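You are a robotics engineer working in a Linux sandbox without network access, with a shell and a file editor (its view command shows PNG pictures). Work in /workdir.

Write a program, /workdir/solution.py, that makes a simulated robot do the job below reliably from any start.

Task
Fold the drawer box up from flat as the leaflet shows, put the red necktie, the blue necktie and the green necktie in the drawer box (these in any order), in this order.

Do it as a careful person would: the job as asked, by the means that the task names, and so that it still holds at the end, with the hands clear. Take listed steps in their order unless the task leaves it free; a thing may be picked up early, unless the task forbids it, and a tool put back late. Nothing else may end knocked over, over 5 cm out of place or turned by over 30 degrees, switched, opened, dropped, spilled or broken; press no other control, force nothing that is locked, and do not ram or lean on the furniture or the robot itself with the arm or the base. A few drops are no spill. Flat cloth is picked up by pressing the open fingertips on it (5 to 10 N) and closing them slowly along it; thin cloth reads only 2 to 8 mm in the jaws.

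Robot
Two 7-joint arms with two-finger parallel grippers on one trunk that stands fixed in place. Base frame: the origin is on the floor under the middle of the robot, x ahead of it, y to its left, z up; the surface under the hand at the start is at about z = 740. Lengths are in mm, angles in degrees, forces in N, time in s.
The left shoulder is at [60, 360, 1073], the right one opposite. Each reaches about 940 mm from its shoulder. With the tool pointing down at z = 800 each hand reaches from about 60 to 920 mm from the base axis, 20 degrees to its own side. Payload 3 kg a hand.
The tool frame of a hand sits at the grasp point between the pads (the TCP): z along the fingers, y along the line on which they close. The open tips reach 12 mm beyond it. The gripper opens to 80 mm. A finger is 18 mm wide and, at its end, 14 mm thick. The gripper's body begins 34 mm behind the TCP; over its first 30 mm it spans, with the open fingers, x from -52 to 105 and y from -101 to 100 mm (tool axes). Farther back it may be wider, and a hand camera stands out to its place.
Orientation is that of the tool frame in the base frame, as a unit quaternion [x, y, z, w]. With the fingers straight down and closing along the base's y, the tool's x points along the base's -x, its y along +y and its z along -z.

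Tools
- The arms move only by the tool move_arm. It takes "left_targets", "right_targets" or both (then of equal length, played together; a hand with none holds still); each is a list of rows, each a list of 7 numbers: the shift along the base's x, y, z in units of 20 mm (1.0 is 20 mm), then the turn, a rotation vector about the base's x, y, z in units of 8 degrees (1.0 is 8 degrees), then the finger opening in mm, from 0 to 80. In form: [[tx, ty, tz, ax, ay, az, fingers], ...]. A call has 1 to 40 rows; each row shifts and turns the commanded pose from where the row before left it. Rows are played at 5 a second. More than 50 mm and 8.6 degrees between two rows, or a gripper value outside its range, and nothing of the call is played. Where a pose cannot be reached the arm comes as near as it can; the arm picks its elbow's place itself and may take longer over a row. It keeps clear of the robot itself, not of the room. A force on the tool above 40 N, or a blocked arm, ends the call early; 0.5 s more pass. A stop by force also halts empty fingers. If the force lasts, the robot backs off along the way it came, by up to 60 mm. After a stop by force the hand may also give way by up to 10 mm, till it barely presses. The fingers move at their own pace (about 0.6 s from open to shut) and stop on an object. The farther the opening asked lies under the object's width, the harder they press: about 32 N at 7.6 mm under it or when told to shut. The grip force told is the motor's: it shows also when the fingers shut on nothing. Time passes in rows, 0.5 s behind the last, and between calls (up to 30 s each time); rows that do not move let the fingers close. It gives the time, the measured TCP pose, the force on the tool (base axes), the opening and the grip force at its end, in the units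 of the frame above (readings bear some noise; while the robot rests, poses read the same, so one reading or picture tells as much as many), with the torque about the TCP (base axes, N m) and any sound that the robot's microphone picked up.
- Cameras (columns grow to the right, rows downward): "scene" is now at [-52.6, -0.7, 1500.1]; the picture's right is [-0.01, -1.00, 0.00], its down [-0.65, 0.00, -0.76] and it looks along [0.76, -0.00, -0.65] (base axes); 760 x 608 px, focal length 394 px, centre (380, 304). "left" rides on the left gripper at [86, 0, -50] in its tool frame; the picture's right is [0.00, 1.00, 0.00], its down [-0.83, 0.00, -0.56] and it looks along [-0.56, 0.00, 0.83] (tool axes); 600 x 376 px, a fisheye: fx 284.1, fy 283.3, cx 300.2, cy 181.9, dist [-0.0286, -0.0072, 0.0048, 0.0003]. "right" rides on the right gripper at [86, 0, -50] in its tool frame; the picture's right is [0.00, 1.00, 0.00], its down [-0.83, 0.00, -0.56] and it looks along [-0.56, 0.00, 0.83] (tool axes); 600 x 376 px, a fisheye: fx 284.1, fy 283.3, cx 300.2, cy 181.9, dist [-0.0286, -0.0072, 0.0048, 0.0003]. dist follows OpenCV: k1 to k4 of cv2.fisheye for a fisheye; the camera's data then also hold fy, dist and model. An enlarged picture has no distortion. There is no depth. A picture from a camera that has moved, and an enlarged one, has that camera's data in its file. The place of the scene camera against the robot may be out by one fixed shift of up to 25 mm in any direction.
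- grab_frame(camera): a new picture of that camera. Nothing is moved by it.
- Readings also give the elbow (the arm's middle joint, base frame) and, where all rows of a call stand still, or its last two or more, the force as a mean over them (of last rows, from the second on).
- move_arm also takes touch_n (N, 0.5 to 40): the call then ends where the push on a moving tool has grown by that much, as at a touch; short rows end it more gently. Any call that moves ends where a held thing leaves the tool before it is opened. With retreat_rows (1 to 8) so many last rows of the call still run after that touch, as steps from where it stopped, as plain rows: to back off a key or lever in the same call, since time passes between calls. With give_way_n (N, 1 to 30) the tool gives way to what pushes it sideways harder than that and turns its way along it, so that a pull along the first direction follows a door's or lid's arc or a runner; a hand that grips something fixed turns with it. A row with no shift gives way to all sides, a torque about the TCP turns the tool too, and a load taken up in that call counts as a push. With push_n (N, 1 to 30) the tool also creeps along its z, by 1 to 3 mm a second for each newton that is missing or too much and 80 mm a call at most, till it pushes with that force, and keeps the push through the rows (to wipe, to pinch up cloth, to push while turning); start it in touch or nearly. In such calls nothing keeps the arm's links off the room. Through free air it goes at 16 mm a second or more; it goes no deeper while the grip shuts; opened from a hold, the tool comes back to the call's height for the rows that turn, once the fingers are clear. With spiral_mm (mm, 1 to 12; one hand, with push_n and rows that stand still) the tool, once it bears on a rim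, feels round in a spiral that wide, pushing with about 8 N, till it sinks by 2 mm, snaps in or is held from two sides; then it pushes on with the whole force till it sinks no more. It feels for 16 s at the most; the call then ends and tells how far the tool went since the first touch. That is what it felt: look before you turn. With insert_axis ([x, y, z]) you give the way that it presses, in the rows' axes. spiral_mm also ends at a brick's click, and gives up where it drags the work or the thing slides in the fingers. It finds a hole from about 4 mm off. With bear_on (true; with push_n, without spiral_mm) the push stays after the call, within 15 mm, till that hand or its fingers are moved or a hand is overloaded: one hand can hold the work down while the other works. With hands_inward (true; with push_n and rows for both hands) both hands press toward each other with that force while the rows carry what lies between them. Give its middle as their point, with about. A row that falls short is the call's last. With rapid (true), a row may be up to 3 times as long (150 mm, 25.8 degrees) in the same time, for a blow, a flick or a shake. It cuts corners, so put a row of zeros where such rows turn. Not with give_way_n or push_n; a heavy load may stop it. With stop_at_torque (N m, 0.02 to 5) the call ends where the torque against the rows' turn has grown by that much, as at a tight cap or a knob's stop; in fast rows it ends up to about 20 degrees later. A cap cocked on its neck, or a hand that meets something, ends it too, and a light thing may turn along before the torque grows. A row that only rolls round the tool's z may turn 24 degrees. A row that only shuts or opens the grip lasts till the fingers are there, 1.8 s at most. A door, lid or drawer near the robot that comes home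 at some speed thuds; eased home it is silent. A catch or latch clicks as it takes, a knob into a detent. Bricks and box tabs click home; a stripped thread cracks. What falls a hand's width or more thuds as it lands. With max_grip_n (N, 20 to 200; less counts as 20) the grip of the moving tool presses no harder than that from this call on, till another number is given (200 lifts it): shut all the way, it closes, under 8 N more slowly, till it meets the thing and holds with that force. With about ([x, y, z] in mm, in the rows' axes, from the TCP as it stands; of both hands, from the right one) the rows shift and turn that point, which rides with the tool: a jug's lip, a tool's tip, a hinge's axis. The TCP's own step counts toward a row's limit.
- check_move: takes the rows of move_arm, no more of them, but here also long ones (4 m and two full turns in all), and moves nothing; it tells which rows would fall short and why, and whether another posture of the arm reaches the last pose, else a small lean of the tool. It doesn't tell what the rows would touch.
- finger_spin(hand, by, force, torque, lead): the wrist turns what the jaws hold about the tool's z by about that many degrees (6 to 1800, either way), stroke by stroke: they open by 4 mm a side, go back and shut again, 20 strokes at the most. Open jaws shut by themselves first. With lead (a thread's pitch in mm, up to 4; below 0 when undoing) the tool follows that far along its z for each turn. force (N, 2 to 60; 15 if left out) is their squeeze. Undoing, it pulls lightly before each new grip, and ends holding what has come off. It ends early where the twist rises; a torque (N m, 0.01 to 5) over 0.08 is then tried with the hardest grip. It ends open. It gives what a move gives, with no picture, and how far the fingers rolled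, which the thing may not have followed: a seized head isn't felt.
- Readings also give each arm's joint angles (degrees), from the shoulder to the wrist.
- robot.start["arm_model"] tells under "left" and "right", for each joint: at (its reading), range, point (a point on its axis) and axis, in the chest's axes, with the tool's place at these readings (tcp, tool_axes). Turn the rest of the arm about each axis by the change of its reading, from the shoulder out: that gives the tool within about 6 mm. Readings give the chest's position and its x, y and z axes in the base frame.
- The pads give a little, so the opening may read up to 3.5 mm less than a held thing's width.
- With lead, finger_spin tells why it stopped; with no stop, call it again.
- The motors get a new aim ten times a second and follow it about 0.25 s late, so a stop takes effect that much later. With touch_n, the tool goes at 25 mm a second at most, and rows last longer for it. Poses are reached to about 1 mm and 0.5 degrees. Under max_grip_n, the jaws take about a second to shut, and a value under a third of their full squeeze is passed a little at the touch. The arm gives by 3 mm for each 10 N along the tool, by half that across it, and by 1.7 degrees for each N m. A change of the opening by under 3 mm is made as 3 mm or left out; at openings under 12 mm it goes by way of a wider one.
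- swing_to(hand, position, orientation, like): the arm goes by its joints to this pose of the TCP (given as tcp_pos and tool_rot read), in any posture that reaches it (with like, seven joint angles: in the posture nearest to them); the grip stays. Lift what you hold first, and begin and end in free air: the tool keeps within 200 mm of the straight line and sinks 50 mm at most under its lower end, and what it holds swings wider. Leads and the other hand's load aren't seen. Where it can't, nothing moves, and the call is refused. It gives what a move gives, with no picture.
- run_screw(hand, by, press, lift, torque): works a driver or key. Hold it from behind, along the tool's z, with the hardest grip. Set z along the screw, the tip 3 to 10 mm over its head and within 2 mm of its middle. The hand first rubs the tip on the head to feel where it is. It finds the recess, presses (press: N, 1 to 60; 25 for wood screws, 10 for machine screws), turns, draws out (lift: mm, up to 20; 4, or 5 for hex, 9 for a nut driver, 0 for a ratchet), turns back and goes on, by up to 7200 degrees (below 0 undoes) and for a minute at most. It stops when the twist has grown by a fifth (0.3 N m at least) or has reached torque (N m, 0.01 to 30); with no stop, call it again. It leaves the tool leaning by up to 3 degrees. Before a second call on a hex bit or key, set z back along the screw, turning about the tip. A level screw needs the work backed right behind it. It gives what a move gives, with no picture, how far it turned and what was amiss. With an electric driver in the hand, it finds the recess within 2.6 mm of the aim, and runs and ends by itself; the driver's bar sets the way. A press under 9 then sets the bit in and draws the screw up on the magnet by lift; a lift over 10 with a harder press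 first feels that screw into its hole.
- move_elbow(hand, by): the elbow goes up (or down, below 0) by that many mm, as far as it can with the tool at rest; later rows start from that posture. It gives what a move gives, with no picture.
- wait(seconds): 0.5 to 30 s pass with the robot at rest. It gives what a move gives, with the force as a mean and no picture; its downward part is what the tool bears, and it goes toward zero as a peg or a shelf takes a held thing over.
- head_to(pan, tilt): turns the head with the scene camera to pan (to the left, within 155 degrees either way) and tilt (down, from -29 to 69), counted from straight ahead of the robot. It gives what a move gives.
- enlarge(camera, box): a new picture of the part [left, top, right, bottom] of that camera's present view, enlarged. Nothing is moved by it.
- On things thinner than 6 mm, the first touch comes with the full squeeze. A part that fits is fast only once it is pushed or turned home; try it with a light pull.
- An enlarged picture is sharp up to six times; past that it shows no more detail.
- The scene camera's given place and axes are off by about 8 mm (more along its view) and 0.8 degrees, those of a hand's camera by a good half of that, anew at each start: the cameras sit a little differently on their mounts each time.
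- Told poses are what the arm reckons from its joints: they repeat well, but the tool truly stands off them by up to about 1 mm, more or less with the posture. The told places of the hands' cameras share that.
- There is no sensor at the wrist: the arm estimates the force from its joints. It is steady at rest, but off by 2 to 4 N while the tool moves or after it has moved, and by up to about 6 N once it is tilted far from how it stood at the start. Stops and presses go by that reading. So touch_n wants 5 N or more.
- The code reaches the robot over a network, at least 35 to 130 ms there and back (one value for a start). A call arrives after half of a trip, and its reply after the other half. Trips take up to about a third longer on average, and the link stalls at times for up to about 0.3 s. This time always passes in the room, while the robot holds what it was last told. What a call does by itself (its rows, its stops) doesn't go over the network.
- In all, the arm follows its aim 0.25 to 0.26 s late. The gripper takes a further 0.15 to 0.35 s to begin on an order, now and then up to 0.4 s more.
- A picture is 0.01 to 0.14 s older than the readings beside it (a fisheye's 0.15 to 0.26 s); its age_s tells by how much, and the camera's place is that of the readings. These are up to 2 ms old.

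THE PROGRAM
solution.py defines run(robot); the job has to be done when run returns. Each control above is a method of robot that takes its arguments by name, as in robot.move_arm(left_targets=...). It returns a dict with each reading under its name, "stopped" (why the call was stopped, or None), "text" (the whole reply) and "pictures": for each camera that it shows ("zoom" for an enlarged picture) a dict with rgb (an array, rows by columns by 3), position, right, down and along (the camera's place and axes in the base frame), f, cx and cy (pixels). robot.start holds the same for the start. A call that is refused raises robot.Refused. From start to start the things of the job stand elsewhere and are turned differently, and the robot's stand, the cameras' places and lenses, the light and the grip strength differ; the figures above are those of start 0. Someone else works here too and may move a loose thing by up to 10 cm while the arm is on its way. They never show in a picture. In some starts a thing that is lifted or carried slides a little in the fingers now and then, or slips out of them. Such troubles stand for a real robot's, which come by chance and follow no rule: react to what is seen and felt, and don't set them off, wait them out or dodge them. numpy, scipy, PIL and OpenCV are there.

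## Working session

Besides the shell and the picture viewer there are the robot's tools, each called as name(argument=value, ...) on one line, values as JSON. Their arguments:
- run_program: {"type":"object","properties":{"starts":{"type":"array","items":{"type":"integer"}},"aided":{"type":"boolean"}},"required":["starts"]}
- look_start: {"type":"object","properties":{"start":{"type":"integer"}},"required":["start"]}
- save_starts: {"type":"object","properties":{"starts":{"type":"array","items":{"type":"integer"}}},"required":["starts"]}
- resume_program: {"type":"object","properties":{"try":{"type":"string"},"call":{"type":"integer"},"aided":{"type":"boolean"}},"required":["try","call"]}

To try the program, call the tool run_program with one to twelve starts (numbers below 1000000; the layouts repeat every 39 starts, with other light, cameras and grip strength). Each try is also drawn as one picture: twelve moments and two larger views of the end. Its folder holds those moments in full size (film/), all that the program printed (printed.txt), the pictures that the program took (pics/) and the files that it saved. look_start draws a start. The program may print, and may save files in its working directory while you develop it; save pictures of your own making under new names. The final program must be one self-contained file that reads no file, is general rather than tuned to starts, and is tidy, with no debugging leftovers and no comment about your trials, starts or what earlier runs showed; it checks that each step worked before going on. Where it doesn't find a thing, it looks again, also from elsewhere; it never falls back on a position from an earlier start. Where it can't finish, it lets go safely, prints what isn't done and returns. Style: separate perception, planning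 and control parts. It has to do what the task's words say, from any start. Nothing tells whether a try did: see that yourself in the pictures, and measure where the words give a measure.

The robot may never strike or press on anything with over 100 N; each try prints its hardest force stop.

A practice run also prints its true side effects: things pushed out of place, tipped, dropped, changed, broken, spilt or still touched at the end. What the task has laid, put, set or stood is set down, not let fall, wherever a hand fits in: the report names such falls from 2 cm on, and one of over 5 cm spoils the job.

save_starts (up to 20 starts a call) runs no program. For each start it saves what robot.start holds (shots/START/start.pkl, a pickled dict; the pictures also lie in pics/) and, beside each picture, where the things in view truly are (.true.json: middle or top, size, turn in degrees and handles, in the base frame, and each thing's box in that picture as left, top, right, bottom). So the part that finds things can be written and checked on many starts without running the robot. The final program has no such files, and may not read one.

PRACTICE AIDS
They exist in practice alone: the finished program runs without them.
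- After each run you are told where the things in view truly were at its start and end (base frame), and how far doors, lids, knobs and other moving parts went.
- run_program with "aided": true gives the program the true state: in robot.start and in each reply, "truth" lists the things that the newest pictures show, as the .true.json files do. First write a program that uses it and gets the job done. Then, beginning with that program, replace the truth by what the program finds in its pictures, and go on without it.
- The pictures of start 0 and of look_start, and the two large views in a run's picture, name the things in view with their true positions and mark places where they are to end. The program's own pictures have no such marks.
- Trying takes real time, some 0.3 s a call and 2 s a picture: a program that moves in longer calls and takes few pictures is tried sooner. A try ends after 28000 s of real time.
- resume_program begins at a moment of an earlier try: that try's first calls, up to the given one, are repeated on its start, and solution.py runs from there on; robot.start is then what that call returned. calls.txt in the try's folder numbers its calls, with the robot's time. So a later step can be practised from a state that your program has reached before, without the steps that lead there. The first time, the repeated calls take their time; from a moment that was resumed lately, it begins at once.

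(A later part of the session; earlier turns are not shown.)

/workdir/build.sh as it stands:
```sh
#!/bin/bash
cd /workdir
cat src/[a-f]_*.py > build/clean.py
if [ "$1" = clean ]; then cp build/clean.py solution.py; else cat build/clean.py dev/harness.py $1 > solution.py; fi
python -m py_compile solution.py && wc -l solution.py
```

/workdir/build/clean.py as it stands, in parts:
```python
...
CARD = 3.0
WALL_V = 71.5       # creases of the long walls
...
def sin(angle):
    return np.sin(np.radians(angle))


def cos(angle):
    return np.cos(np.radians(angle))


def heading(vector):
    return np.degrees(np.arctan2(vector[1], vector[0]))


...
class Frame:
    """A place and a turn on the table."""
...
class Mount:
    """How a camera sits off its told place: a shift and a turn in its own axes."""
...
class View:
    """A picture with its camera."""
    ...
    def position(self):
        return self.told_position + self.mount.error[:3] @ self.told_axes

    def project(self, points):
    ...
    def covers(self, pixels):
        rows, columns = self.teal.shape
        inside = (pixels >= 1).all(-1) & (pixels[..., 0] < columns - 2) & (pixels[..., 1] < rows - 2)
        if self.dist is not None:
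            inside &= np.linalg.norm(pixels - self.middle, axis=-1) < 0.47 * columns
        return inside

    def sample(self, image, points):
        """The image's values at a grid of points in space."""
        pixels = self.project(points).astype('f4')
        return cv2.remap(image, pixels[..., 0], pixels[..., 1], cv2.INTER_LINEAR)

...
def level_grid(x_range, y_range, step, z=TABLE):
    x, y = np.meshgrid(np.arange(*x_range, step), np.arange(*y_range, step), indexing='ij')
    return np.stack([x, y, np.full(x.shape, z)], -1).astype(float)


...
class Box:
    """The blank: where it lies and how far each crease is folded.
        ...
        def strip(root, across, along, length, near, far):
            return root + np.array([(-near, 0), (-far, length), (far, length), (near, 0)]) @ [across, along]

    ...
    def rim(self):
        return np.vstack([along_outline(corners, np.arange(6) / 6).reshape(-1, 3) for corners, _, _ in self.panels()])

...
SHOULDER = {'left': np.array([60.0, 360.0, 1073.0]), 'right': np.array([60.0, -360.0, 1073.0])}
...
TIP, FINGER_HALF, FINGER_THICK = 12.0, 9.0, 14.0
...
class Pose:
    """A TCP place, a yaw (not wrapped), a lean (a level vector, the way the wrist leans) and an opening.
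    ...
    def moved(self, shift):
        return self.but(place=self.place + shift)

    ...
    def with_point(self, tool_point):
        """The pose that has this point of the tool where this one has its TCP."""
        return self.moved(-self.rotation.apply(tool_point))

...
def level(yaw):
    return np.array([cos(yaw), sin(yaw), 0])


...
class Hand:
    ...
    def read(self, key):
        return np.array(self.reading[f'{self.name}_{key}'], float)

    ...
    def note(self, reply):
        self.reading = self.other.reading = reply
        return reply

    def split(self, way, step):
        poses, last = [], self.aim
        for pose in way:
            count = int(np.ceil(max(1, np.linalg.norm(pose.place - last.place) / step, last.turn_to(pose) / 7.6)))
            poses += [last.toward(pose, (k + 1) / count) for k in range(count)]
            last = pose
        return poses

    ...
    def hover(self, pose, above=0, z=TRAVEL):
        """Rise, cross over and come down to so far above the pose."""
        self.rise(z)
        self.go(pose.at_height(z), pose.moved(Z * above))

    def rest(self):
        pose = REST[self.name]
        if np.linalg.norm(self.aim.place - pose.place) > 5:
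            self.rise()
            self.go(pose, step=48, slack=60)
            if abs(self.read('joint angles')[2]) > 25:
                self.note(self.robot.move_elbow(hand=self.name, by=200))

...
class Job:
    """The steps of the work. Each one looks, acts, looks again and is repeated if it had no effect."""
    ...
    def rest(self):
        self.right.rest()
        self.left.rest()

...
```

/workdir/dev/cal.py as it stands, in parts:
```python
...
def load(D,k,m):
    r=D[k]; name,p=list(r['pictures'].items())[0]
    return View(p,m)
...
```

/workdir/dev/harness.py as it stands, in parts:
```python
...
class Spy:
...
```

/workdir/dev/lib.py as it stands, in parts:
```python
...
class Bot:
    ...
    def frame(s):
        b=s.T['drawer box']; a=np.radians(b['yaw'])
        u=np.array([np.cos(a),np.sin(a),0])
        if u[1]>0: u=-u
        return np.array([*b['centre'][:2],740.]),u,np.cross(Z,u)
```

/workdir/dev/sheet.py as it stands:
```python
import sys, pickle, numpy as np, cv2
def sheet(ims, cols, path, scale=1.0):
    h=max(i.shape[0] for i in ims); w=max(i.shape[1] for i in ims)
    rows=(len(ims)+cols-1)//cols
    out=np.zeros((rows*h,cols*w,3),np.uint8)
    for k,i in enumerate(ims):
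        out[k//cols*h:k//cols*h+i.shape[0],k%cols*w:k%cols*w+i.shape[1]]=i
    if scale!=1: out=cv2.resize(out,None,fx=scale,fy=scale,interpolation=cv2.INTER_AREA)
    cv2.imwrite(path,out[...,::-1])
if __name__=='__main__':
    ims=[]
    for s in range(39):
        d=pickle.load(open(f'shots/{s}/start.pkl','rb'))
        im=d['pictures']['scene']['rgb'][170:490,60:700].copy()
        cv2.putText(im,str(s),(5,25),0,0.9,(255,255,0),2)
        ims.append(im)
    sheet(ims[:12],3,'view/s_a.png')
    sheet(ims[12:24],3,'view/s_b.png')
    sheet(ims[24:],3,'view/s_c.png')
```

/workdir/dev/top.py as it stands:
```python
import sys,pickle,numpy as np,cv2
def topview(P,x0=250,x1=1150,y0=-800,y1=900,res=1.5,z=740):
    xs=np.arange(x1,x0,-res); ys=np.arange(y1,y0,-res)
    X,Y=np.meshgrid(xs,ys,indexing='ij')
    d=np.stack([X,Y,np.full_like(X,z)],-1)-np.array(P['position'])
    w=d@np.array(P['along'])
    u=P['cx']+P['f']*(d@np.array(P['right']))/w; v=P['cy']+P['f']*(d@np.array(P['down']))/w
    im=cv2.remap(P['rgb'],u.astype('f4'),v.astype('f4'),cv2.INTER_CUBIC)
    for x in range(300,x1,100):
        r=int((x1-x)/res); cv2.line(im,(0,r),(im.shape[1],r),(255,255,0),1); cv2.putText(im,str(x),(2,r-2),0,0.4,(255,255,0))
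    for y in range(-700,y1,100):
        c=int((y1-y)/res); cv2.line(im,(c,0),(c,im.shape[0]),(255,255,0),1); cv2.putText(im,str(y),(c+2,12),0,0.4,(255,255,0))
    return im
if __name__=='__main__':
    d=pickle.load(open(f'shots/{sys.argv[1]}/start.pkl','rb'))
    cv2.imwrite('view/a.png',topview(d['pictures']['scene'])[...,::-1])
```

```bash
cd /workdir && grep -v "^#" runs/047_start12/log.txt | cut -c1-260; grep -n "stopped\|row \|click" runs/047_start12/log.txt | cut -c1-300
```

```text
TABLE edge 508.0 726.3,312.1 y18.9  | 726,313,741 y19 t0  {'scene': array([ 7.3,  0.4, -7.7,  0.7,  0.1, -0. ]), 'left': array([  1.7,  -2. , -16.5,   0. ,  -0. ,  -0.1]), 'right': array([0., 0., 0., 0., 0., 0.])}
PLAN edge_spot 592 324 room 309
LOOK0 #24 [46] 633.8,313.6 y4.5  sup1.00 err 0.8,-0.4,-0.5 | 633,314,741 y5 t0 
PLAN edge_spot 592 316 room 301
LOOK1 #31 [58] 593.0,315.4 y-0.2  sup1.00 err 1.0,-0.6,-0.2 | 592,316,742 y0 t0 
LOOK2 #45 [103] 596.7,314.6 y0.9 w-75 sup0.91 err 0.7,-0.4,-0.1 | 596,315,741 y1 t0 fw77
PLAN edge_spot 592 148 room 140
PLAN turning_spot 593 300 room 285
LOOK3 #54 [129] 591.5,149.3 y179.1 w-78 sup0.99 err 0.5,0.3,0.1 | 591,149,742 y179 t0 fw77?
LOOK4 #68 [172] 593.2,149.4 y-0.6 w-79 w+78 sup1.00 err 0.2,0.4,-0.6 | 593,149,741 y-180 t0 bw80? fw77?
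PLAN work_spot 598 310 room 294
LOOK5 #75 [190] 598.7,310.9 y-0.1 w-78 w+77 sup1.00 err 0.7,-0.1,-0.1 | 598,311,741 y-180 t0 bw80 fw77?
LOOK6 #99 [261] 600.0,311.1 y-0.2 w-78 w+78 e--88 e-+86 sup0.98 err 1.0,0.1,-0.2 | 599,311,742 y-180 t0 bw78 fw77? rbe86 rfe86
PLAN turning_spot 593 310 room 295
LOOK7 #107 [284] 598.6,312.4 y179.7 w-80 w+77 e--88 e-+86 sup0.98 err 0.6,-0.6,-0.3 | 598,313,741 y0 t0 bw80? fw76 rbe86? rfe85?
LOOK8 #131 [356] 600.7,313.0 y-0.3 w-77 w+81 e--86 e-+86 e+-86 e++88 sup0.97 err 0.7,-0.0,-0.3 | 600,313,742 y0 t0 bw80? fw77 lbe86 lfe86 rbe86? rfe85?
LOOK9 #146 [399] 603.3,312.1 y-0.3 w-79 w+80 e--86 e-+86 e+-86 e++88 o-50 sup0.96 err 1.3,0.1,-0.3 | 602,312,741 y0 t0 bw80? fw78 lbe86 lfe86 low49 rbe86? rfe85?
LOOK10 #179 [467] 603.4,312.6 y-0.3 w-88 w+88 e--90 e-+90 e+-86 e++88 o-90 r-90 i-90 sup0.89 err 1.4,0.6,-0.3 | 602,312,741 y0 t0 bw88? fw89 lbe90 lfe90 liw89 low90 lwt91 rbe87? rfe86?
PLAN turning_spot 603 310 room 293
LOOK11 #187 [489] 601.8,316.7 y179.7 w-89 w+90 e--90 e-+90 e+-86 e++88 o-90 r-90 i-90 sup0.92 err 0.8,0.7,-0.3 | 601,316,741 y-180 t0 bw88 fw90? lbe90? lfe90? liw89? low90? lwt91? rbe86 rfe86
LOOK12 #202 [533] 602.0,314.7 y-0.9 w-92 w+89 e--88 e-+86 e+-90 e++90 o-50 o+90 r+90 i+90 sup0.97 err -0.0,-0.3,0.1 | 602,315,741 y179 t0 bw90 fw90? lbe90? lfe90? liw89? low90? lwt91? rbe87 rfe87 row50
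LOOK13 #228 [592] 601.7,314.4 y-1.6 w-89 w+90 e--90 e-+90 e+-90 e++90 o-90 o+90 r-90 r+90 i-90 i+90 sup0.88 err 0.7,0.4,-0.6 | 601,314,741 y179 t0 bw90 fw90? lbe90? lfe90? liw89? low90? lwt91? rbe90 rfe90 riw89 row90 rwt91
TABLE edge 508.0 601.7,314.4 y-1.6 w-89 w+90 e--90 e-+90 e+-90 e++90 o-90 o+90 r-90 r+90 i-90 i+90 | 601,314,741 y179 t0 bw90 fw90? lbe90? lfe90? liw89? low90? lwt91? rbe90 rfe90 riw89 row90 rwt91 {'scene': array([ 7.3,  0.4, -7.7,  0.7,  0.1, -0. ]), 'left': 
PLAN loading_spot 594 120 room 209
LOOK14 #237 [612] 592.7,118.6 y-0.5 w-85 w+89 e--90 e-+90 e+-90 e++90 o-90 o+90 r-90 r+90 i-90 i+90 sup0.76 err -0.3,-1.4,-0.5 | 593,120,741 y-180 t0 bw90? fw90? lbe90? lfe90? liw89? low90? lwt91? rbe90? rfe90? riw89? row90? rwt91?
LOOK15 #245 [623] 592.3,118.5 y-0.5 w-85 w+89 e--90 e-+90 e+-90 e++90 o-90 o+90 r-90 r+90 i-90 i+90 sup0.77 err -0.7,-1.5,-0.5 | 593,120,741 y-180 t0 bw90? fw90? lbe90? lfe90? liw89? low90? lwt91? rbe90? rfe90? riw89? row90? rwt91?
TIE red scene [ 838.  -270.   771.5] err [10.  -2.  -4.5]
TIE blue scene [ 760.  -212.   771.5] err [ 5.  -1.  -4.5]
TIE green scene [ 686.  -156.   771.5] err [ 3.  -1.  -4.5]
TIE green hand [ 680.  -152.   771.5] err [-3.   3.  -4.5]
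LOOK16 #258 [648] 592.4,118.6 y-0.5 w-85 w+89 e--90 e-+90 e+-90 e++90 o-90 o+90 r-90 r+90 i-90 i+90 sup0.78 err -0.6,-1.4,-0.5 | 593,120,741 y-180 t0 bw90? fw90? lbe90? lfe90? liw89? low90? lwt91? rbe90? rfe90? riw89? row90? rwt91?
TIE red scene [ 838.  -270.   771.5] err [10.  -3.  -4.5]
TIE blue scene [ 760.  -212.   771.5] err [ 5.  -1.  -4.5]
TIE green scene [588.  174.  771.5] err [-2.  -1.   1.5]
TIE blue hand [ 752.  -208.   771.5] err [-3.   3.  -4.5]
LOOK17 #271 [672] 592.6,118.5 y-0.4 w-85 w+89 e--90 e-+90 e+-90 e++90 o-90 o+90 r-90 r+90 i-90 i+90 sup0.76 err -1.4,-1.5,-0.4 | 594,120,741 y-180 t0 bw90? fw90? lbe90? lfe90? liw89? low90? lwt91? rbe90? rfe90? riw89? row90? rwt91?
TIE red scene [ 836.  -268.   771.5] err [ 8.  -1.  -4.5]
TIE blue scene [592.  108.  771.5] err [ 0.  -1.   1.5]
TIE green scene [588.  174.  771.5] err [-3.  -1.   1.5]
TIE red hand [ 832.  -264.   771.5] err [ 4.   3.  -4.5]
LOOK18 #283 [696] 592.6,118.4 y-0.4 w-85 w+89 e--90 e-+90 e+-90 e++90 o-90 o+90 r-90 r+90 i-90 i+90 sup0.76 err -1.4,-1.6,-0.4 | 594,120,741 y-180 t0 bw90? fw90? lbe90? lfe90? liw89? low90? lwt91? rbe90? rfe90? riw89? row90? rwt91?
TIE red scene [592.   46.  771.5] err [2.  2.  1.5]
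TIE blue scene [594.  110.  771.5] err [2.  1.  1.5]
TIE green scene [588.  174.  771.5] err [-3.  -1.   1.5]
184:#167 [449] insist:1047<roll_left_end:1059 l [605.8 436.2 781.1] F[-2.3 -3.9  4.5] g11.2 q3=-30 oF15 | 602,312,741 y0 t0 bw88 fw88? lbe90 lfe90 liw100 low90 lwt80 rbe90 rfe90  click, click
238:#217 [574] insist:1047<roll_left_end:1059 l [604.2 440.  780.7] F[-1.6 -4.   3.9] g11.2 q3=-12 oF4 | 600,315,741 y179 t0 bw90 fw90? lbe90 lfe90 liw89 low90 lwt91 rbe90 rfe90 riw99 row90 rwt81  click, click
283:#253 [640] move_tie:1132 r [589.9 177.1 784.7] F[ 1.  -1.1  0.1] g50.8 q3=-3 oF2 | 593,120,741 y-180 t0 bw90 fw90 lbe90 lfe90? liw89 low90 lwt91 rbe90 rfe90 riw89 row90 rwt91 stopped in row 13 (right hand): the force on the tool changed by as much as was asked; the 
301:#266 [664] move_tie:1132 r [592.6 110.8 784. ] F[-0.8  1.7 -0.4] g50.8 q3=-3 oF2 | 594,120,741 y-180 t0 bw90 fw90 lbe90 lfe90 liw89 low90 lwt91 rbe90 rfe90? riw89 row90 rwt91 stopped in row 13 (right hand): the force on the tool changed by as much as was asked; the 
319:#279 [690] move_tie:1132 r [591.9  47.3 783.7] F[ 1.1 -0.6 -0.5] g50.4 q3=-1 oF3 | 594,120,741 y-180 t0 bw90 fw90 lbe90 lfe90 liw89 low90 lwt91 rbe90 rfe90? riw89 row90 rwt91 stopped in row 13 (right hand): the force on the tool changed by as much as was asked; the 
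```

View /workdir/runs/047_start12/film.png

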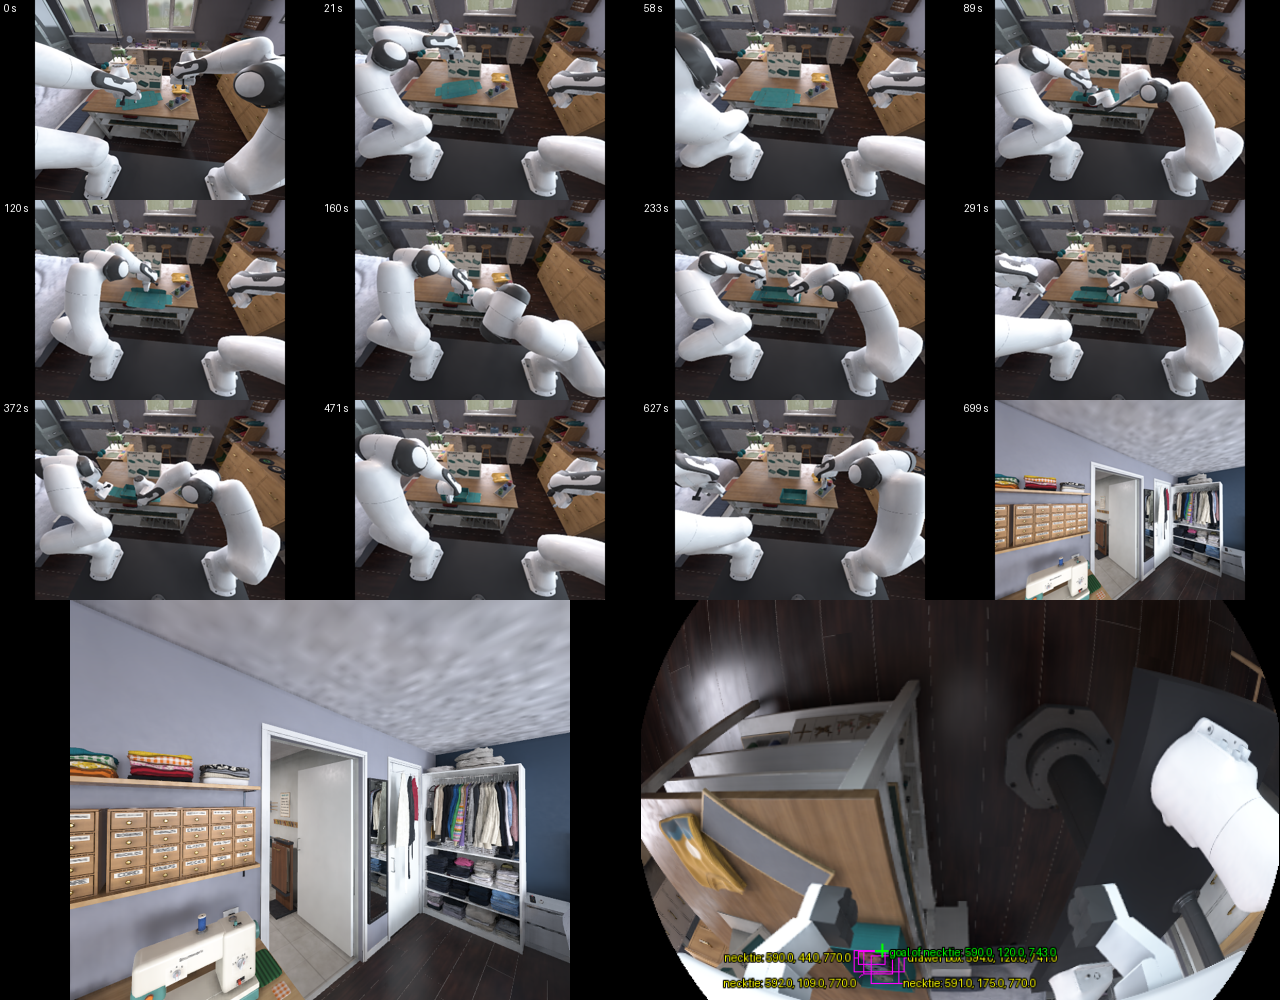

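```bash
cd /workdir && grep -h "front\|under\|fold \|away" runs/04[0-2]_start37/printed.txt | cut -c1-260 | head -20; grep "fold_near_wall" runs/047_start12/log.txt | cut -c1-150; python - <<'E'
import pickle,numpy as np
M=pickle.load(open('/workdir/shots/37/start.pkl','rb'))['arm_model']
np.set_printoptions(precision=2,suppress=True,linewidth=200)
m=M['right']
for k in m: print(k,np.array(m[k]))
E
grep -l "check_move" runs/*/calls.txt | head; cat runs/019_start37/printed.txt | cut -c1-300 | head -30
```

```text
#32 [62] hover:803<fold_near_wall:906 l [606.7 386.3 759.3] F[ 0.9 -1.6 -1.4] g79.9 q3=31 oF2 | 592,316,742 y0 t0   
#33 [64] press:788<fold_near_wall:907 l [607.  386.  756.5] F[ 1.  -1.4  6. ] g79.9 q3=30 oF2 | 592,316,741 y0 t0   
#34 [65] press:789<fold_near_wall:907 l [606.9 386.  756.3] F[-2.7 -0.9 20. ] g79.9 q3=30 oF2 | 592,316,741 y0 t0   
#35 [70] fold_near_wall:910 r [431.7 231.6 725.8] F[-1.9  1.  -0.3] g40.0 q3=29 oF20 | 592,316,741 y0 t0   
#36 [72] fold_near_wall:911 r [454.  231.3 725.9] F[-1.3  0.6  1.2] g40.0 q3=28 oF20 | 592,316,741 y0 t0   
#37 [79] fold_near_wall:913 r [542.8 233.6 783.1] F[-4.6 -1.9  2.4] g40.0 q3=29 oF20 | 596,314,741 y1 t0 fw131  
#38 [89] fold_near_wall:914 | 596,315,741 y1 t0 fw131  
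#39 [91] fold_near_wall:915 r [483.6 230.8 790.3] F[-0.4  0.3  1.7] g40.0 q3=31 oF19 | 596,315,741 y1 t0 fw77  
#40 [94] fold_near_wall:916 r [482.9  32.3 939.9] F[-0.4  0.3  0.7] g40.0 q3=34 oF22 | 596,315,741 y1 t0 fw77  
#41 [95] shift:777<lift_off:793<fold_near_wall:917 l [605.  385.7 781.1] F[ 1.1 -0.5  0.2] g79.9 q3=32 oF2 | 596,315,741 y1 t0 fw77  
#55 [134] hover:803<fold_near_wall:906 l [605.4 219.2 760.3] F[-0.3 -0.9 -0.1] g79.9 q3=8 oF1 | 591,149,742 y179 t0 fw77  
#56 [135] press:788<fold_near_wall:907 l [604.1 219.1 756.5] F[-3.1  0.1  7.3] g79.6 q3=8 oF1 | 592,149,741 y179 t0 fw77  
#57 [137] press:789<fold_near_wall:907 l [604.1 219.1 756.3] F[-7.1  1.9 20.6] g79.6 q3=8 oF1 | 592,149,741 y179 t0 fw77  
#58 [142] fold_near_wall:910 r [430.1  67.4 724.3] F[-2.1  0.2  1.1] g40.0 q3=125 oF23 | 592,149,741 y179 t0 fw77  
#59 [143] fold_near_wall:911 r [451.9  67.9 725.1] F[-1.9  0.2  0.7] g40.0 q3=125 oF22 | 592,149,741 y179 t0 fw77  
#60 [150] fold_near_wall:913 r [541.8  66.9 781.8] F[-5.4  0.7  5.9] g40.0 q3=128 oF23 | 593,149,741 y-180 t0 bw135 fw77  
#61 [160] fold_near_wall:914 | 593,149,741 y179 t0 bw135 fw77  
#62 [162] fold_near_wall:915 r [482.1  67.2 789.7] F[0.2 0.  1.7] g40.0 q3=124 oF22 | 593,149,741 y179 t0 bw80 fw77  
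#63 [164] fold_near_wall:916 r [ 478.8 -132.9  940.1] F[-2.9  0.7  0. ] g40.0 q3=84 oF22 | 593,149,741 y179 t0 bw80 fw77  
#64 [165] shift:777<lift_off:793<fold_near_wall:917 l [603.  219.  781.1] F[ 0.7 -0.5 -0.5] g79.9 q3=9 oF1 | 593,149,741 y-180 t0 bw80 fw77  
at [  7.11 -19.92   7.06 151.16   3.16  48.69  11.57]
range [[-164.  164.]
 [ -99.   99.]
 [-164.  164.]
 [   6.  174.]
 [-164.  164.]
 [ -33.  179.]
 [-209.  119.]]
point [[  60.  -360.     0. ]
 [  60.  -360.     0. ]
 [ -46.9 -373.3  297.1]
 [  28.3 -353.7  325. ]
 [ 363.  -280.1  133.3]
 [ 363.  -280.1  133.3]
 [ 449.2 -262.3   26.2]]
axis [[ 0.    0.    1.  ]
 [-0.12  0.99  0.  ]
 [-0.34 -0.04  0.94]
 [-0.24  0.97 -0.04]
 [ 0.74  0.15 -0.66]
 [-0.2   0.98 -0.  ]
 [-0.   -0.   -1.  ]]
slides [False False False False False False False]
tcp [ 449.2 -262.4  -73.8]
tool_axes [[-1. -0.  0.]
 [-0.  1. -0.]
 [-0. -0. -1.]]
runs/009_start37/calls.txt
runs/019_start37/calls.txt
right 170 1 right hand would fall short: row 2, 3 (row 2: the arm would meet the robot's body; short by 21.0 mm and 8.0 degrees; another posture of the arm reaches the last pose)
right 170 -1 every row is in reach
right 0 1 every row is in reach
right 0 -1 every row is in reach
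right -150 1 every row is in reach
right -150 -1 every row is in reach
left 170 1 every row is in reach
left 170 -1 every row is in reach
left 0 1 every row is in reach
left 0 -1 every row is in reach
left 350 1 left hand would fall short: row 2, 3 (row 2: the arm would meet the robot's body; short by 15.0 mm and 6.0 degrees; no clear posture reaches the last pose from here; it does with the tool turned by [0.0, 15.0, 0.0] degrees about the base axes)
left 350 -1 left hand would fall short: row 2, 3 (row 2: the arm would meet the robot's body; short by 14.0 mm and 6.0 degrees; no clear posture reaches the last pose from here; it does with the tool turned by [-8.0, 11.0, -8.0] degrees about the base axes)
left 500 1 left hand would fall short: row 3 (row 3: the arm would meet the robot's body; short by 13.0 mm and 0.0 degrees; another posture of the arm reaches the last pose)
left 500 -1 every row is in reach
```

```bash
cd /workdir && cat dev/tab.py | head -40; python - <<'E'
import json,glob
T={}
for f in sorted(glob.glob('shots/16/pics/*.true.json')):
    for t in json.load(open(f))['things']: T[t['name']]=t
for k in ('necktie board','drawer box leaflet','drawer box'): print(T.get(k))
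E
```

```text
import json,glob,pickle,numpy as np,cv2,sys
sys.path.insert(0,'dev')
from top import topview
from sheet import sheet
ims=[]
for s in range(39):
    T={}
    ties=[]
    for f in sorted(glob.glob(f'shots/{s}/pics/*.true.json')):
        for t in json.load(open(f))['things']:
            T[t['name']]=t
    b=T.get('drawer box'); bo=T.get('necktie board'); lf=T.get('drawer box leaflet')
    f=lambda t:'-' if t is None else f"({t['centre'][0]:.0f},{t['centre'][1]:.0f},{t['centre'][2]:.0f}) {(t['yaw']+180)%180-90:+.0f}"
    print(s,'box',f(b),b and b['size'],'board',f(bo),'leaf',f(lf))
    d=pickle.load(open(f'shots/{s}/start.pkl','rb'))
    im=topview(d['pictures']['scene'],x0=250,x1=1000,y0=-600,y1=900,res=3.5)
    cv2.putText(im,str(s),(30,45),0,0.9,(255,0,0),2); ims.append(im)
sheet(ims[:20],4,'view/a.png'); sheet(ims[20:],4,'view/b.png')
{'name': 'necktie board', 'centre': [538.0, -90.0, 744.0], 'size': [120.0, 280.0, 9.0], 'yaw': 29.0, 'tilt': 0, 'foot_top_z': [740.0, 749.0], 'box': [408, 300, 504, 349]}
None
{'name': 'drawer box', 'centre': [559.0, 384.0, 741.0], 'size': [256.0, 143.0, 3.0], 'yaw': -92.0, 'tilt': 0, 'foot_top_z': [740.0, 743.0], 'box': [275, 276, 359, 319]}
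```

View /workdir/runs/047_start16/film.png

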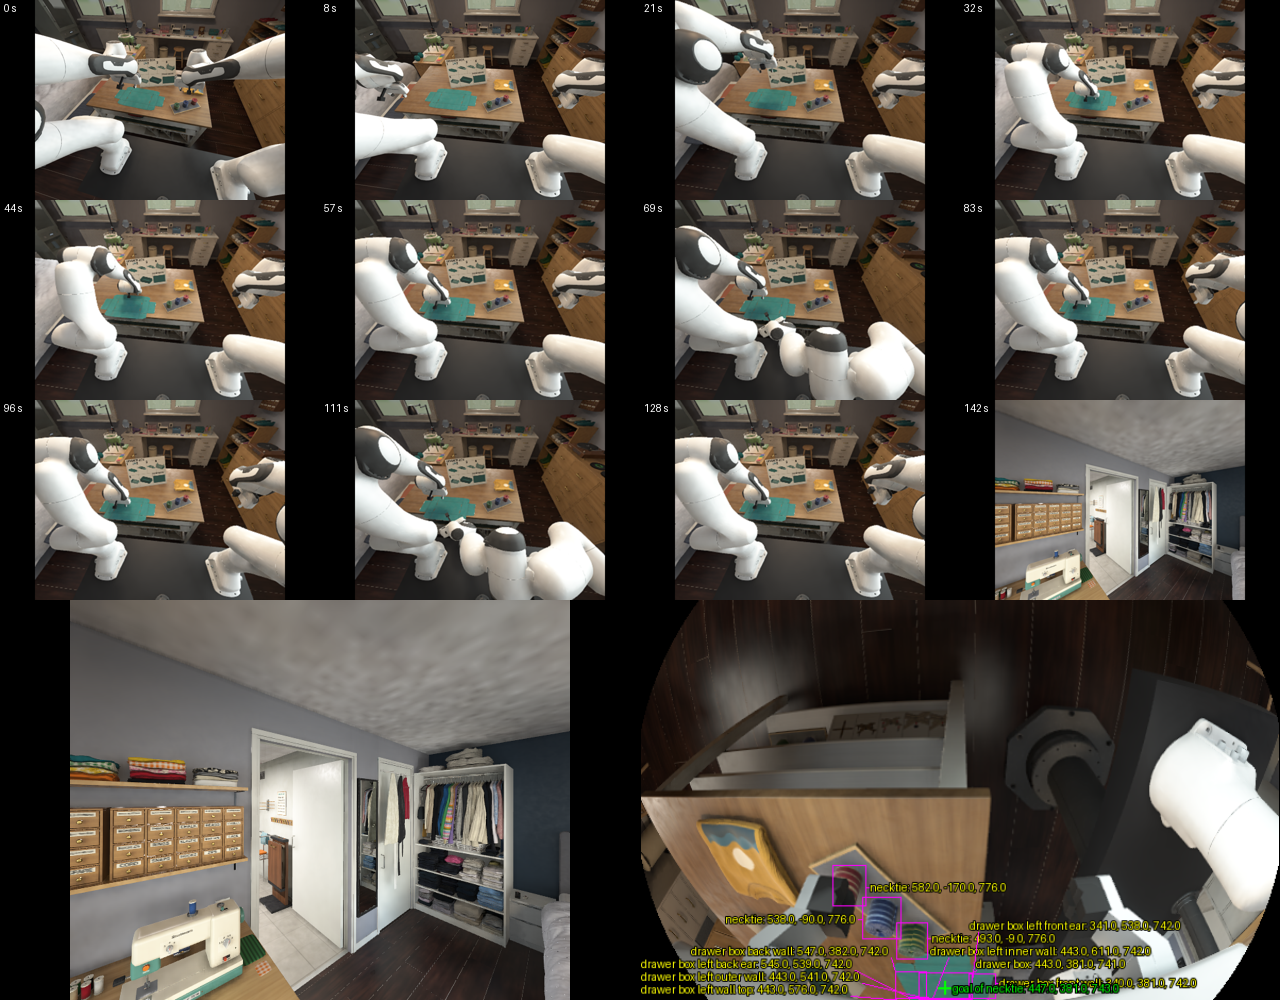

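```bash
cd /workdir && cat > dev/x1.py <<'E'

from scipy.optimize import least_squares
def elbow_up(start,hand,pose):
    model=start['arm_model'][hand]; chest=np.array(start['chest position'])
    def misfit(free):
        place,rotation=np.array(model['tcp'],float),Rotation.from_matrix(np.transpose(model['tool_axes']))
        for angle,at,point,axis in reversed(list(zip(np.insert(free,2,0),model['at'],model['point'],model['axis']))):
            turn=Rotation.from_rotvec(np.multiply(axis,angle-at),degrees=True)
            place,rotation=point+turn.apply(place-point),turn*rotation
        return np.r_[chest+place-pose.place,300*(rotation*pose.rotation.inv()).as_rotvec()]
    sign=1 if hand=='right' else -1; az=heading(pose.place-SHOULDER[hand])
    r=least_squares(misfit,[sign*az,30,100,0,50,sign*(az-pose.yaw)])
    return np.insert(r.x,2,0)
def rows(last,poses):
    out=[]
    for pose in poses:
        out.append([float(v) for v in (*(pose.place-last.place)/20,*(pose.rotation*last.rotation.inv()).as_rotvec(degrees=True)/8,pose.gap)]); last=pose
    return out
def run(robot):
    global SPY
    SPY=Spy(robot); job=Job(SPY); L,R=job.left,job.right; job.rest()
    def sweep(frame,angle,swivel,u,lean):
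        radial, normal = -frame.v * cos(angle) + Z * sin(angle), frame.v * sin(angle) + Z * cos(angle)
        contact = frame.at(u, -WALL_V, CARD / 2) + radial * 52 - normal * CARD / 2
        return Pose(contact, frame.yaw + 180 + swivel, -level(frame.yaw + swivel) * lean, 0).with_point([FINGER_HALF, FINGER_THICK if swivel else 0, TIP])
    out=open('out.txt','w')
    for y in (130,220,280,330,380):
        f=Frame(440,y,0)
        L.hover(Pose(f.at(-70, 10, CARD + 1.3), f.yaw, f.v * 8).with_point([0, 0, TIP]),3)
        pre=Pose([300,min(y-140,120),880],180,-X*35,0)
        like=elbow_up(robot.start,'right',pre)
        try:
            r=R.note(SPY.swing_to(hand='right',position=list(map(float,pre.place)),orientation=list(map(float,pre.rotation.as_quat())),like=list(map(float,like)))); R.aim=pre
        except robot.Refused as e: print(y,'refused',e,file=out); continue
        print(y,'like',like,'got',R.read('joint angles'),R.read('tcp_pos'),R.read('elbow'),r['time_s'],file=out)
        for x in (415,440,465):
            f=Frame(x,y,0)
            for lean in (45,35):
              for sw in (0,20,40):
                s=lambda a: sweep(f,a,sw,100,lean)
                o=s(0).moved(-f.v*20)
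                t=robot.check_move(right_targets=rows(pre,[o.moved(Z*60),o.moved(-Z*20),s(0).moved(-Z*20),s(30),s(60)]))['text']
                print(y,x,lean,sw,t.strip().split('\n')[0][:170],file=out)
        R.rest(); L.rest()
    robot.head_to(pan=140,tilt=0)
E
./build.sh dev/x1.py
```

```text
1305 solution.py
```

run_program(starts=[12], aided=true)

```text
start 12: the program ran to its end; ended at 87 s after 124 calls; force stops 0; side effects: none; picture: runs/048_start12/film.png
truly, at the start (base frame, mm): drawer box middle [726.0, 313.0, 741.0], turned -71.0 degrees; necktie middle [780.0, -190.0, 776.0], turned 130.0 degrees; drawer box inside top [729.0, 314.0, 743.0], turned -71.0 degrees; necktie middle [721.0, -120.0, 776.0], turned -160.0 degrees; necktie middle [663.0, -49.0, 776.0], turned -90.0 degrees; necktie board middle [721.0, -120.0, 744.0], turned 40.0 degrees; drawer box front wall middle [628.0, 279.0, 741.0], turned to 0.0 degrees (shut 90.0, open 0.0); drawer box left front ear middle [578.0, 428.0, 741.0], turned to 0.0 degrees (shut 90.0, open 0.0); drawer box right front ear middle [681.0, 131.0, 741.0], turned to 0.0 degrees (shut 90.0, open 0.0); drawer box left outer wall middle [673.0, 464.0, 741.0], turned to 0.0 degrees (shut 90.0, open 0.0); drawer box left wall top middle [662.0, 497.0, 741.0], turned to 0.0 degrees (shut 90.0, open 0.0); drawer box right inner wall middle [801.0, 96.0, 741.0], turned to 0.0 degrees (shut 90.0, open 0.0); drawer box left inner wall middle [651.0, 529.0, 741.0], turned to 0.0 degrees (shut 90.0, open 0.0); drawer box right wall top middle [789.0, 128.0, 741.0], turned to 0.0 degrees (shut 90.0, open 0.0); drawer box right outer wall middle [778.0, 161.0, 741.0], turned to 0.0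 degrees (shut 90.0, open 0.0); small yellow t-shirt middle [956.0, -173.0, 751.0], its own corners (two of the hem, then the upper outer ends) [[928.0, -65.0, 754.0], [1004.0, -65.0, 748.0], [1023.0, -143.0, 749.0], [891.0, -145.0, 751.0]], the middle of its top edge [951.0, -63.0, 750.0], 27% lying open
truly, at the end (base frame, mm): drawer box middle [726.0, 313.0, 741.0], turned -71.0 degrees; necktie middle [780.0, -190.0, 776.0], turned 130.0 degrees; drawer box inside top [729.0, 314.0, 743.0], turned -71.0 degrees; necktie middle [721.0, -120.0, 776.0], turned -160.0 degrees; necktie middle [663.0, -49.0, 776.0], turned -90.0 degrees; drawer box left front ear middle [578.0, 428.0, 741.0], turned to 0.0 degrees (shut 90.0, open 0.0); drawer box left inner wall middle [651.0, 529.0, 741.0], turned to 0.0 degrees (shut 90.0, open 0.0); drawer box left wall top middle [662.0, 497.0, 741.0], turned to 0.0 degrees (shut 90.0, open 0.0)
truly, parts that move: drawer box front wall turns from 90 (shut) to 0 (open) degrees: 0 at the start, 0 to 0 on the way, 0 at the end; drawer box left front ear turns from 90 (shut) to 0 (open) degrees: 0 at the start, 0 to 0 on the way, 0 at the end; drawer box right front ear turns from 90 (shut) to 0 (open) degrees: 0 at the start, 0 to 0 on the way, 0 at the end; drawer box left outer wall turns from 90 (shut) to 0 (open) degrees: 0 at the start, 0 to 0 on the way, 0 at the end; drawer box left wall top turns from 90 (shut) to 0 (open) degrees: 0 at the start, 0 to 0 on the way, 0 at the end; drawer box right inner wall turns from 90 (shut) to 0 (open) degrees: 0 at the start, 0 to 0 on the way, 0 at the end; drawer box left inner wall turns from 90 (shut) to 0 (open) degrees: 0 at the start, 0 to 0 on the way, 0 at the end;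 drawer box right wall top turns from 90 (shut) to 0 (open) degrees: 0 at the start, 0 to 0 on the way, 0 at the end
```

```bash
cd /workdir && sed -e 's/right hand would fall short://; s/the arm would meet the robot.s body/BODY/; s/every row is in reach/OK/; s/another posture of the arm reaches the last pose/alt/' runs/048_start12/out.txt | cut -c1-190
```

```text
130 like [ 59.3   0.1   0.  153.3 -78.   30.3 -49.7] got [ 53.4   0.3   6.2 153.1 -77.7  30.6 -49.7] [299.3  -9.3 879.6] [ 103.1 -287.  1389. ] 12.7
130 415 45 0 OK
130 415 45 20  row 2 (row 2: BODY; short by 5.0 mm and 0.0 degrees; alt)
130 415 45 40  row 2 (row 2: BODY; short by 7.0 mm and 0.0 degrees; alt)
130 415 35 0 OK
130 415 35 20 OK
130 415 35 40 OK
130 440 45 0 OK
130 440 45 20 OK
130 440 45 40 OK
130 440 35 0 OK
130 440 35 20 OK
130 440 35 40 OK
130 465 45 0 OK
130 465 45 20 OK
130 465 45 40 OK
130 465 35 0 OK
130 465 35 20 OK
130 465 35 40 OK
220 like [ 66.1  10.3   0.  139.4 -68.   34.5 -54.5] got [ 63.2  10.4   3.1 139.3 -68.5  35.  -54.2] [299.3  80.2 880. ] [ 118.  -235.  1368.9] 28.5
220 415 45 0 OK
220 415 45 20  row 2 (row 2: BODY; short by 5.0 mm and 0.0 degrees; alt)
220 415 45 40  row 2 (row 2: BODY; short by 7.0 mm and 0.0 degrees; alt)
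220 415 35 0 OK
220 415 35 20 OK
220 415 35 40 OK
220 440 45 0 OK
220 440 45 20 OK
220 440 45 40 OK
220 440 35 0 OK
220 440 35 20 OK
220 440 35 40 OK
220 465 45 0 OK
220 465 45 20 OK
220 465 45 40 OK
220 465 35 0 OK
220 465 35 20 OK
220 465 35 40 OK
280 like [ 68.5  14.9   0.  132.7 -63.9  36.4 -57.1] got [ 64.8  15.1   3.9 132.5 -64.8  37.4 -56.8] [299.7 120.1 879.7] [ 124.1 -211.1 1357.1] 45.3
280 415 45 0 OK
280 415 45 20  row 2 (row 2: BODY; short by 5.0 mm and 0.0 degrees; alt)
280 415 45 40  row 2 (row 2: BODY; short by 7.0 mm and 0.0 degrees; alt)
280 415 35 0 OK
280 415 35 20 OK
280 415 35 40 OK
280 440 45 0 OK
280 440 45 20 OK
280 440 45 40 OK
280 440 35 0 OK
280 440 35 20 OK
280 440 35 40 OK
280 465 45 0 OK
280 465 45 20 OK
280 465 45 40 OK
280 465 35 0 OK
280 465 35 20 OK
280 465 35 40 OK
330 like [ 68.5  14.9   0.  132.7 -63.9  36.4 -57.1] got [ 66.7  15.    1.9 132.6 -64.8  36.9 -56.4] [299.8 120.2 879.8] [ 121.  -211.  1357.1] 60.4
330 415 45 0  row 2 (row 2: BODY; short by 55.0 mm and 0.0 degrees; alt)
330 415 45 20  row 2 (row 2: BODY; short by 52.0 mm and 0.0 degrees; alt)
330 415 45 40  row 2 (row 2: BODY; short by 7.0 mm and 0.0 degrees; alt)
330 415 35 0  row 1 (row 1: the arm would meet the other arm; short by 45.0 mm and 0.0 degrees; alt)
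330 415 35 20 OK
330 415 35 40 OK
330 440 45 0 OK
330 440 45 20 OK
330 440 45 40 OK
330 440 35 0  row 1 (row 1: the arm would meet the other arm; short by 25.0 mm and 0.0 degrees; alt)
330 440 35 20 OK
330 440 35 40 OK
330 465 45 0 OK
330 465 45 20 OK
330 465 45 40 OK
330 465 35 0 OK
330 465 35 20 OK
330 465 35 40 OK
380 like [ 68.5  14.9   0.  132.7 -63.9  36.4 -57.1] got [ 65.7  15.    2.8 132.7 -65.1  37.  -56.1] [299.5 119.9 879.5] [ 123.  -211.1 1357. ] 74.9
380 415 45 0  row 1, 2, 3, 4, 5 (row 1: the arm would meet the other arm; short by 99.0 mm and 5.0 degrees; another posture of the arm reaches the last pos
380 415 45 20  row 1, 2, 3, 4 (row 1: BODY; short by 15.0 mm and 2.0 degrees; another posture of the arm reaches the last pos
380 415 45 40  row 1, 2, 3 (row 1: BODY; short by 13.0 mm and 3.0 degrees; alt)
380 415 35 0  row 1, 2, 3, 4, 5 (row 1: the arm would meet the other arm; short by 98.0 mm and 0.0 degrees; no clear posture reaches the last pose from her
380 415 35 20  row 1, 2, 3 (row 1: the arm would meet the other arm; short by 67.0 mm and 7.0 degrees; alt)
380 415 35 40  row 2, 3 (row 2: BODY; short by 79.0 mm and 0.0 degrees; alt)
380 440 45 0  row 1, 2, 3, 4, 5 (row 1: the arm would meet the other arm; short by 94.0 mm and 5.0 degrees; another posture of the arm reaches the last pos
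380 440 45 20  row 2, 3 (row 2: BODY; short by 67.0 mm and 0.0 degrees; alt)
380 440 45 40 OK
380 440 35 0  row 1, 2, 3, 4, 5 (row 1: the arm would meet the other arm; short by 92.0 mm and 0.0 degrees; another posture of the arm reaches the last pos
380 440 35 20  row 1, 2 (row 1: the arm would meet the other arm; short by 51.0 mm and 5.0 degrees; alt)
380 440 35 40 OK
380 465 45 0  row 1, 2 (row 1: the arm would meet the other arm; short by 86.0 mm and 4.0 degrees; alt)
380 465 45 20 OK
380 465 45 40 OK
380 465 35 0  row 1, 2 (row 1: the arm would meet the other arm; short by 83.0 mm and 0.0 degrees; alt)
380 465 35 20 OK
380 465 35 40 OK
```

```bash
cd /workdir && cat > dev/lay.py <<'E'
import json,glob,pickle,numpy as np,cv2
exec(open('build/clean.py').read())
out={}
for s in range(39):
    T={}
    for f in sorted(glob.glob(f'shots/{s}/pics/*.true.json')):
        for t in json.load(open(f))['things']: T[t['name']]=t
    b=T['drawer box']; bo=T.get('necktie board'); lf=T.get('drawer box leaflet')
    d=pickle.load(open(f'shots/{s}/start.pkl','rb'))
    box=Box(Frame(*b['centre'][:2],b['yaw']%180-90))
    ed=[]
    for cam in ('left','right'):
        v=View(d['pictures'][cam],Mount(1,1,1))
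        grid = level_grid((250, box.frame.x-60), (v.position[1]-150, v.position[1]+150), 2)
        level_ = cv2.GaussianBlur(np.log(v.sample(v.rgb, grid)[..., 0].astype('f4') + 20), (0, 0), 1.5)
        st=(np.clip(np.gradient(level_, axis=0), -0.1, 0.1)*v.covers(v.project(grid))).sum(1)
        ed.append((round(st.max(),1),grid[st.argmax(),0,0]))
    edge=max(ed)[1]
    ym=None
    if bo:
        a=bo['yaw']; c=np.array(bo['centre'][:2]); R=np.array([[cos(a),sin(a)],[-sin(a),cos(a)]])
        for y in range(500,50,-4):
            p=(Box(Frame(edge+100,y,0)).rim()[:,:2]-c)@R.T
            dist=np.linalg.norm(np.maximum(abs(p)-[60,140],0),axis=1).min()
            if dist<14: break
            ym=y
    print(s,'box',round(box.frame.x),round(box.frame.y),round(box.frame.yaw),'edge',edge,'ymin',ym,'board',bo and (bo['centre'][:2],bo['yaw']),'leaf',lf and lf['centre'][:2])
    out[s]=dict(edge=edge,T=T)
pickle.dump(out,open('dev/lay.pkl','wb'))
E
python dev/lay.py
```

```text
0 box 639 278 17 edge 416.0 ymin 232 board ([628.0, -152.0], 67.0) leaf None
1 box 663 196 -17 edge 538.0 ymin 224 board ([584.0, -202.0], -154.0) leaf [946.0, 235.0]
2 box 693 310 -22 edge 406.0 ymin 232 board ([673.0, -144.0], 39.0) leaf None
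3 box 658 298 13 edge 456.0 ymin 192 board ([626.0, -145.0], 93.0) leaf None
4 box 707 253 -1 edge 512.0 ymin 252 board ([703.0, -174.0], 33.0) leaf None
5 box 698 373 -1 edge 466.0 ymin None board None leaf None
6 box 619 266 1 edge 432.0 ymin 144 board ([579.0, -194.0], -83.0) leaf None
7 box 603 176 12 edge 432.0 ymin 160 board ([548.0, -257.0], 1.0) leaf None
8 box 691 213 12 edge 492.0 ymin 56 board ([659.0, -279.0], 96.0) leaf None
9 box 724 208 -7 edge 508.0 ymin 212 board ([655.0, -124.0], 93.0) leaf None
10 box 542 216 5 edge 426.0 ymin 192 board ([575.0, -233.0], -17.0) leaf None
11 box 706 303 -20 edge 516.0 ymin 276 board ([679.0, -146.0], 16.0) leaf None
12 box 726 313 19 edge 422.0 ymin 232 board ([721.0, -120.0], 40.0) leaf None
13 box 604 362 16 edge 466.0 ymin 268 board ([570.0, -81.0], -80.0) leaf None
14 box 703 120 1 edge 514.0 ymin 52 board ([739.0, -314.0], -20.0) leaf None
15 box 704 213 10 edge 506.0 ymin 244 board ([644.0, -179.0], 36.0) leaf None
16 box 559 384 -2 edge 346.0 ymin 332 board ([538.0, -90.0], 29.0) leaf None
17 box 623 260 -8 edge 516.0 ymin 220 board ([603.0, -184.0], 49.0) leaf None
18 box 702 306 15 edge 508.0 ymin 192 board ([698.0, -161.0], 83.0) leaf None
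19 box 681 227 8 edge 466.0 ymin 208 board ([577.0, -220.0], -159.0) leaf None
20 box 646 211 -9 edge 458.0 ymin 100 board ([679.0, -246.0], -28.0) leaf None
21 box 543 206 3 edge 428.0 ymin 180 board ([561.0, -242.0], -165.0) leaf None
22 box 550 138 -14 edge 390.0 ymin 100 board ([555.0, -236.0], -78.0) leaf None
23 box 543 139 -32 edge 420.0 ymin 188 board ([525.0, -235.0], 162.0) leaf [856.0, 241.0]
24 box 708 341 -4 edge 436.0 ymin None board None leaf None
25 box 613 362 -3 edge 442.0 ymin 320 board ([577.0, -104.0], 165.0) leaf None
26 box 669 128 -34 edge 460.0 ymin 52 board ([635.0, -304.0], -74.0) leaf None
27 box 641 282 16 edge 508.0 ymin 236 board ([600.0, -100.0], -90.0) leaf None
28 box 589 200 -17 edge 528.0 ymin 168 board ([585.0, -258.0], 151.0) leaf [895.0, 257.0]
29 box 644 349 -35 edge 402.0 ymin 180 board ([661.0, -92.0], -44.0) leaf None
30 box 657 259 -8 edge 456.0 ymin 172 board ([639.0, -168.0], -52.0) leaf None
31 box 613 390 -3 edge 434.0 ymin 252 board ([620.0, -98.0], -41.0) leaf None
32 box 594 266 -31 edge 398.0 ymin 248 board ([536.0, -174.0], 149.0) leaf None
33 box 599 168 -8 edge 470.0 ymin 100 board ([543.0, -273.0], 59.0) leaf None
34 box 655 303 -9 edge 460.0 ymin 256 board ([660.0, -163.0], -3.0) leaf None
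35 box 598 282 -34 edge 534.0 ymin 236 board ([568.0, -166.0], -54.0) leaf None
36 box 714 327 9 edge 444.0 ymin 308 board ([708.0, -88.0], -169.0) leaf None
37 box 597 146 3 edge 350.0 ymin 104 board ([537.0, -230.0], 97.0) leaf [876.0, 241.0]
38 box 712 377 16 edge 426.0 ymin None board None leaf None
```

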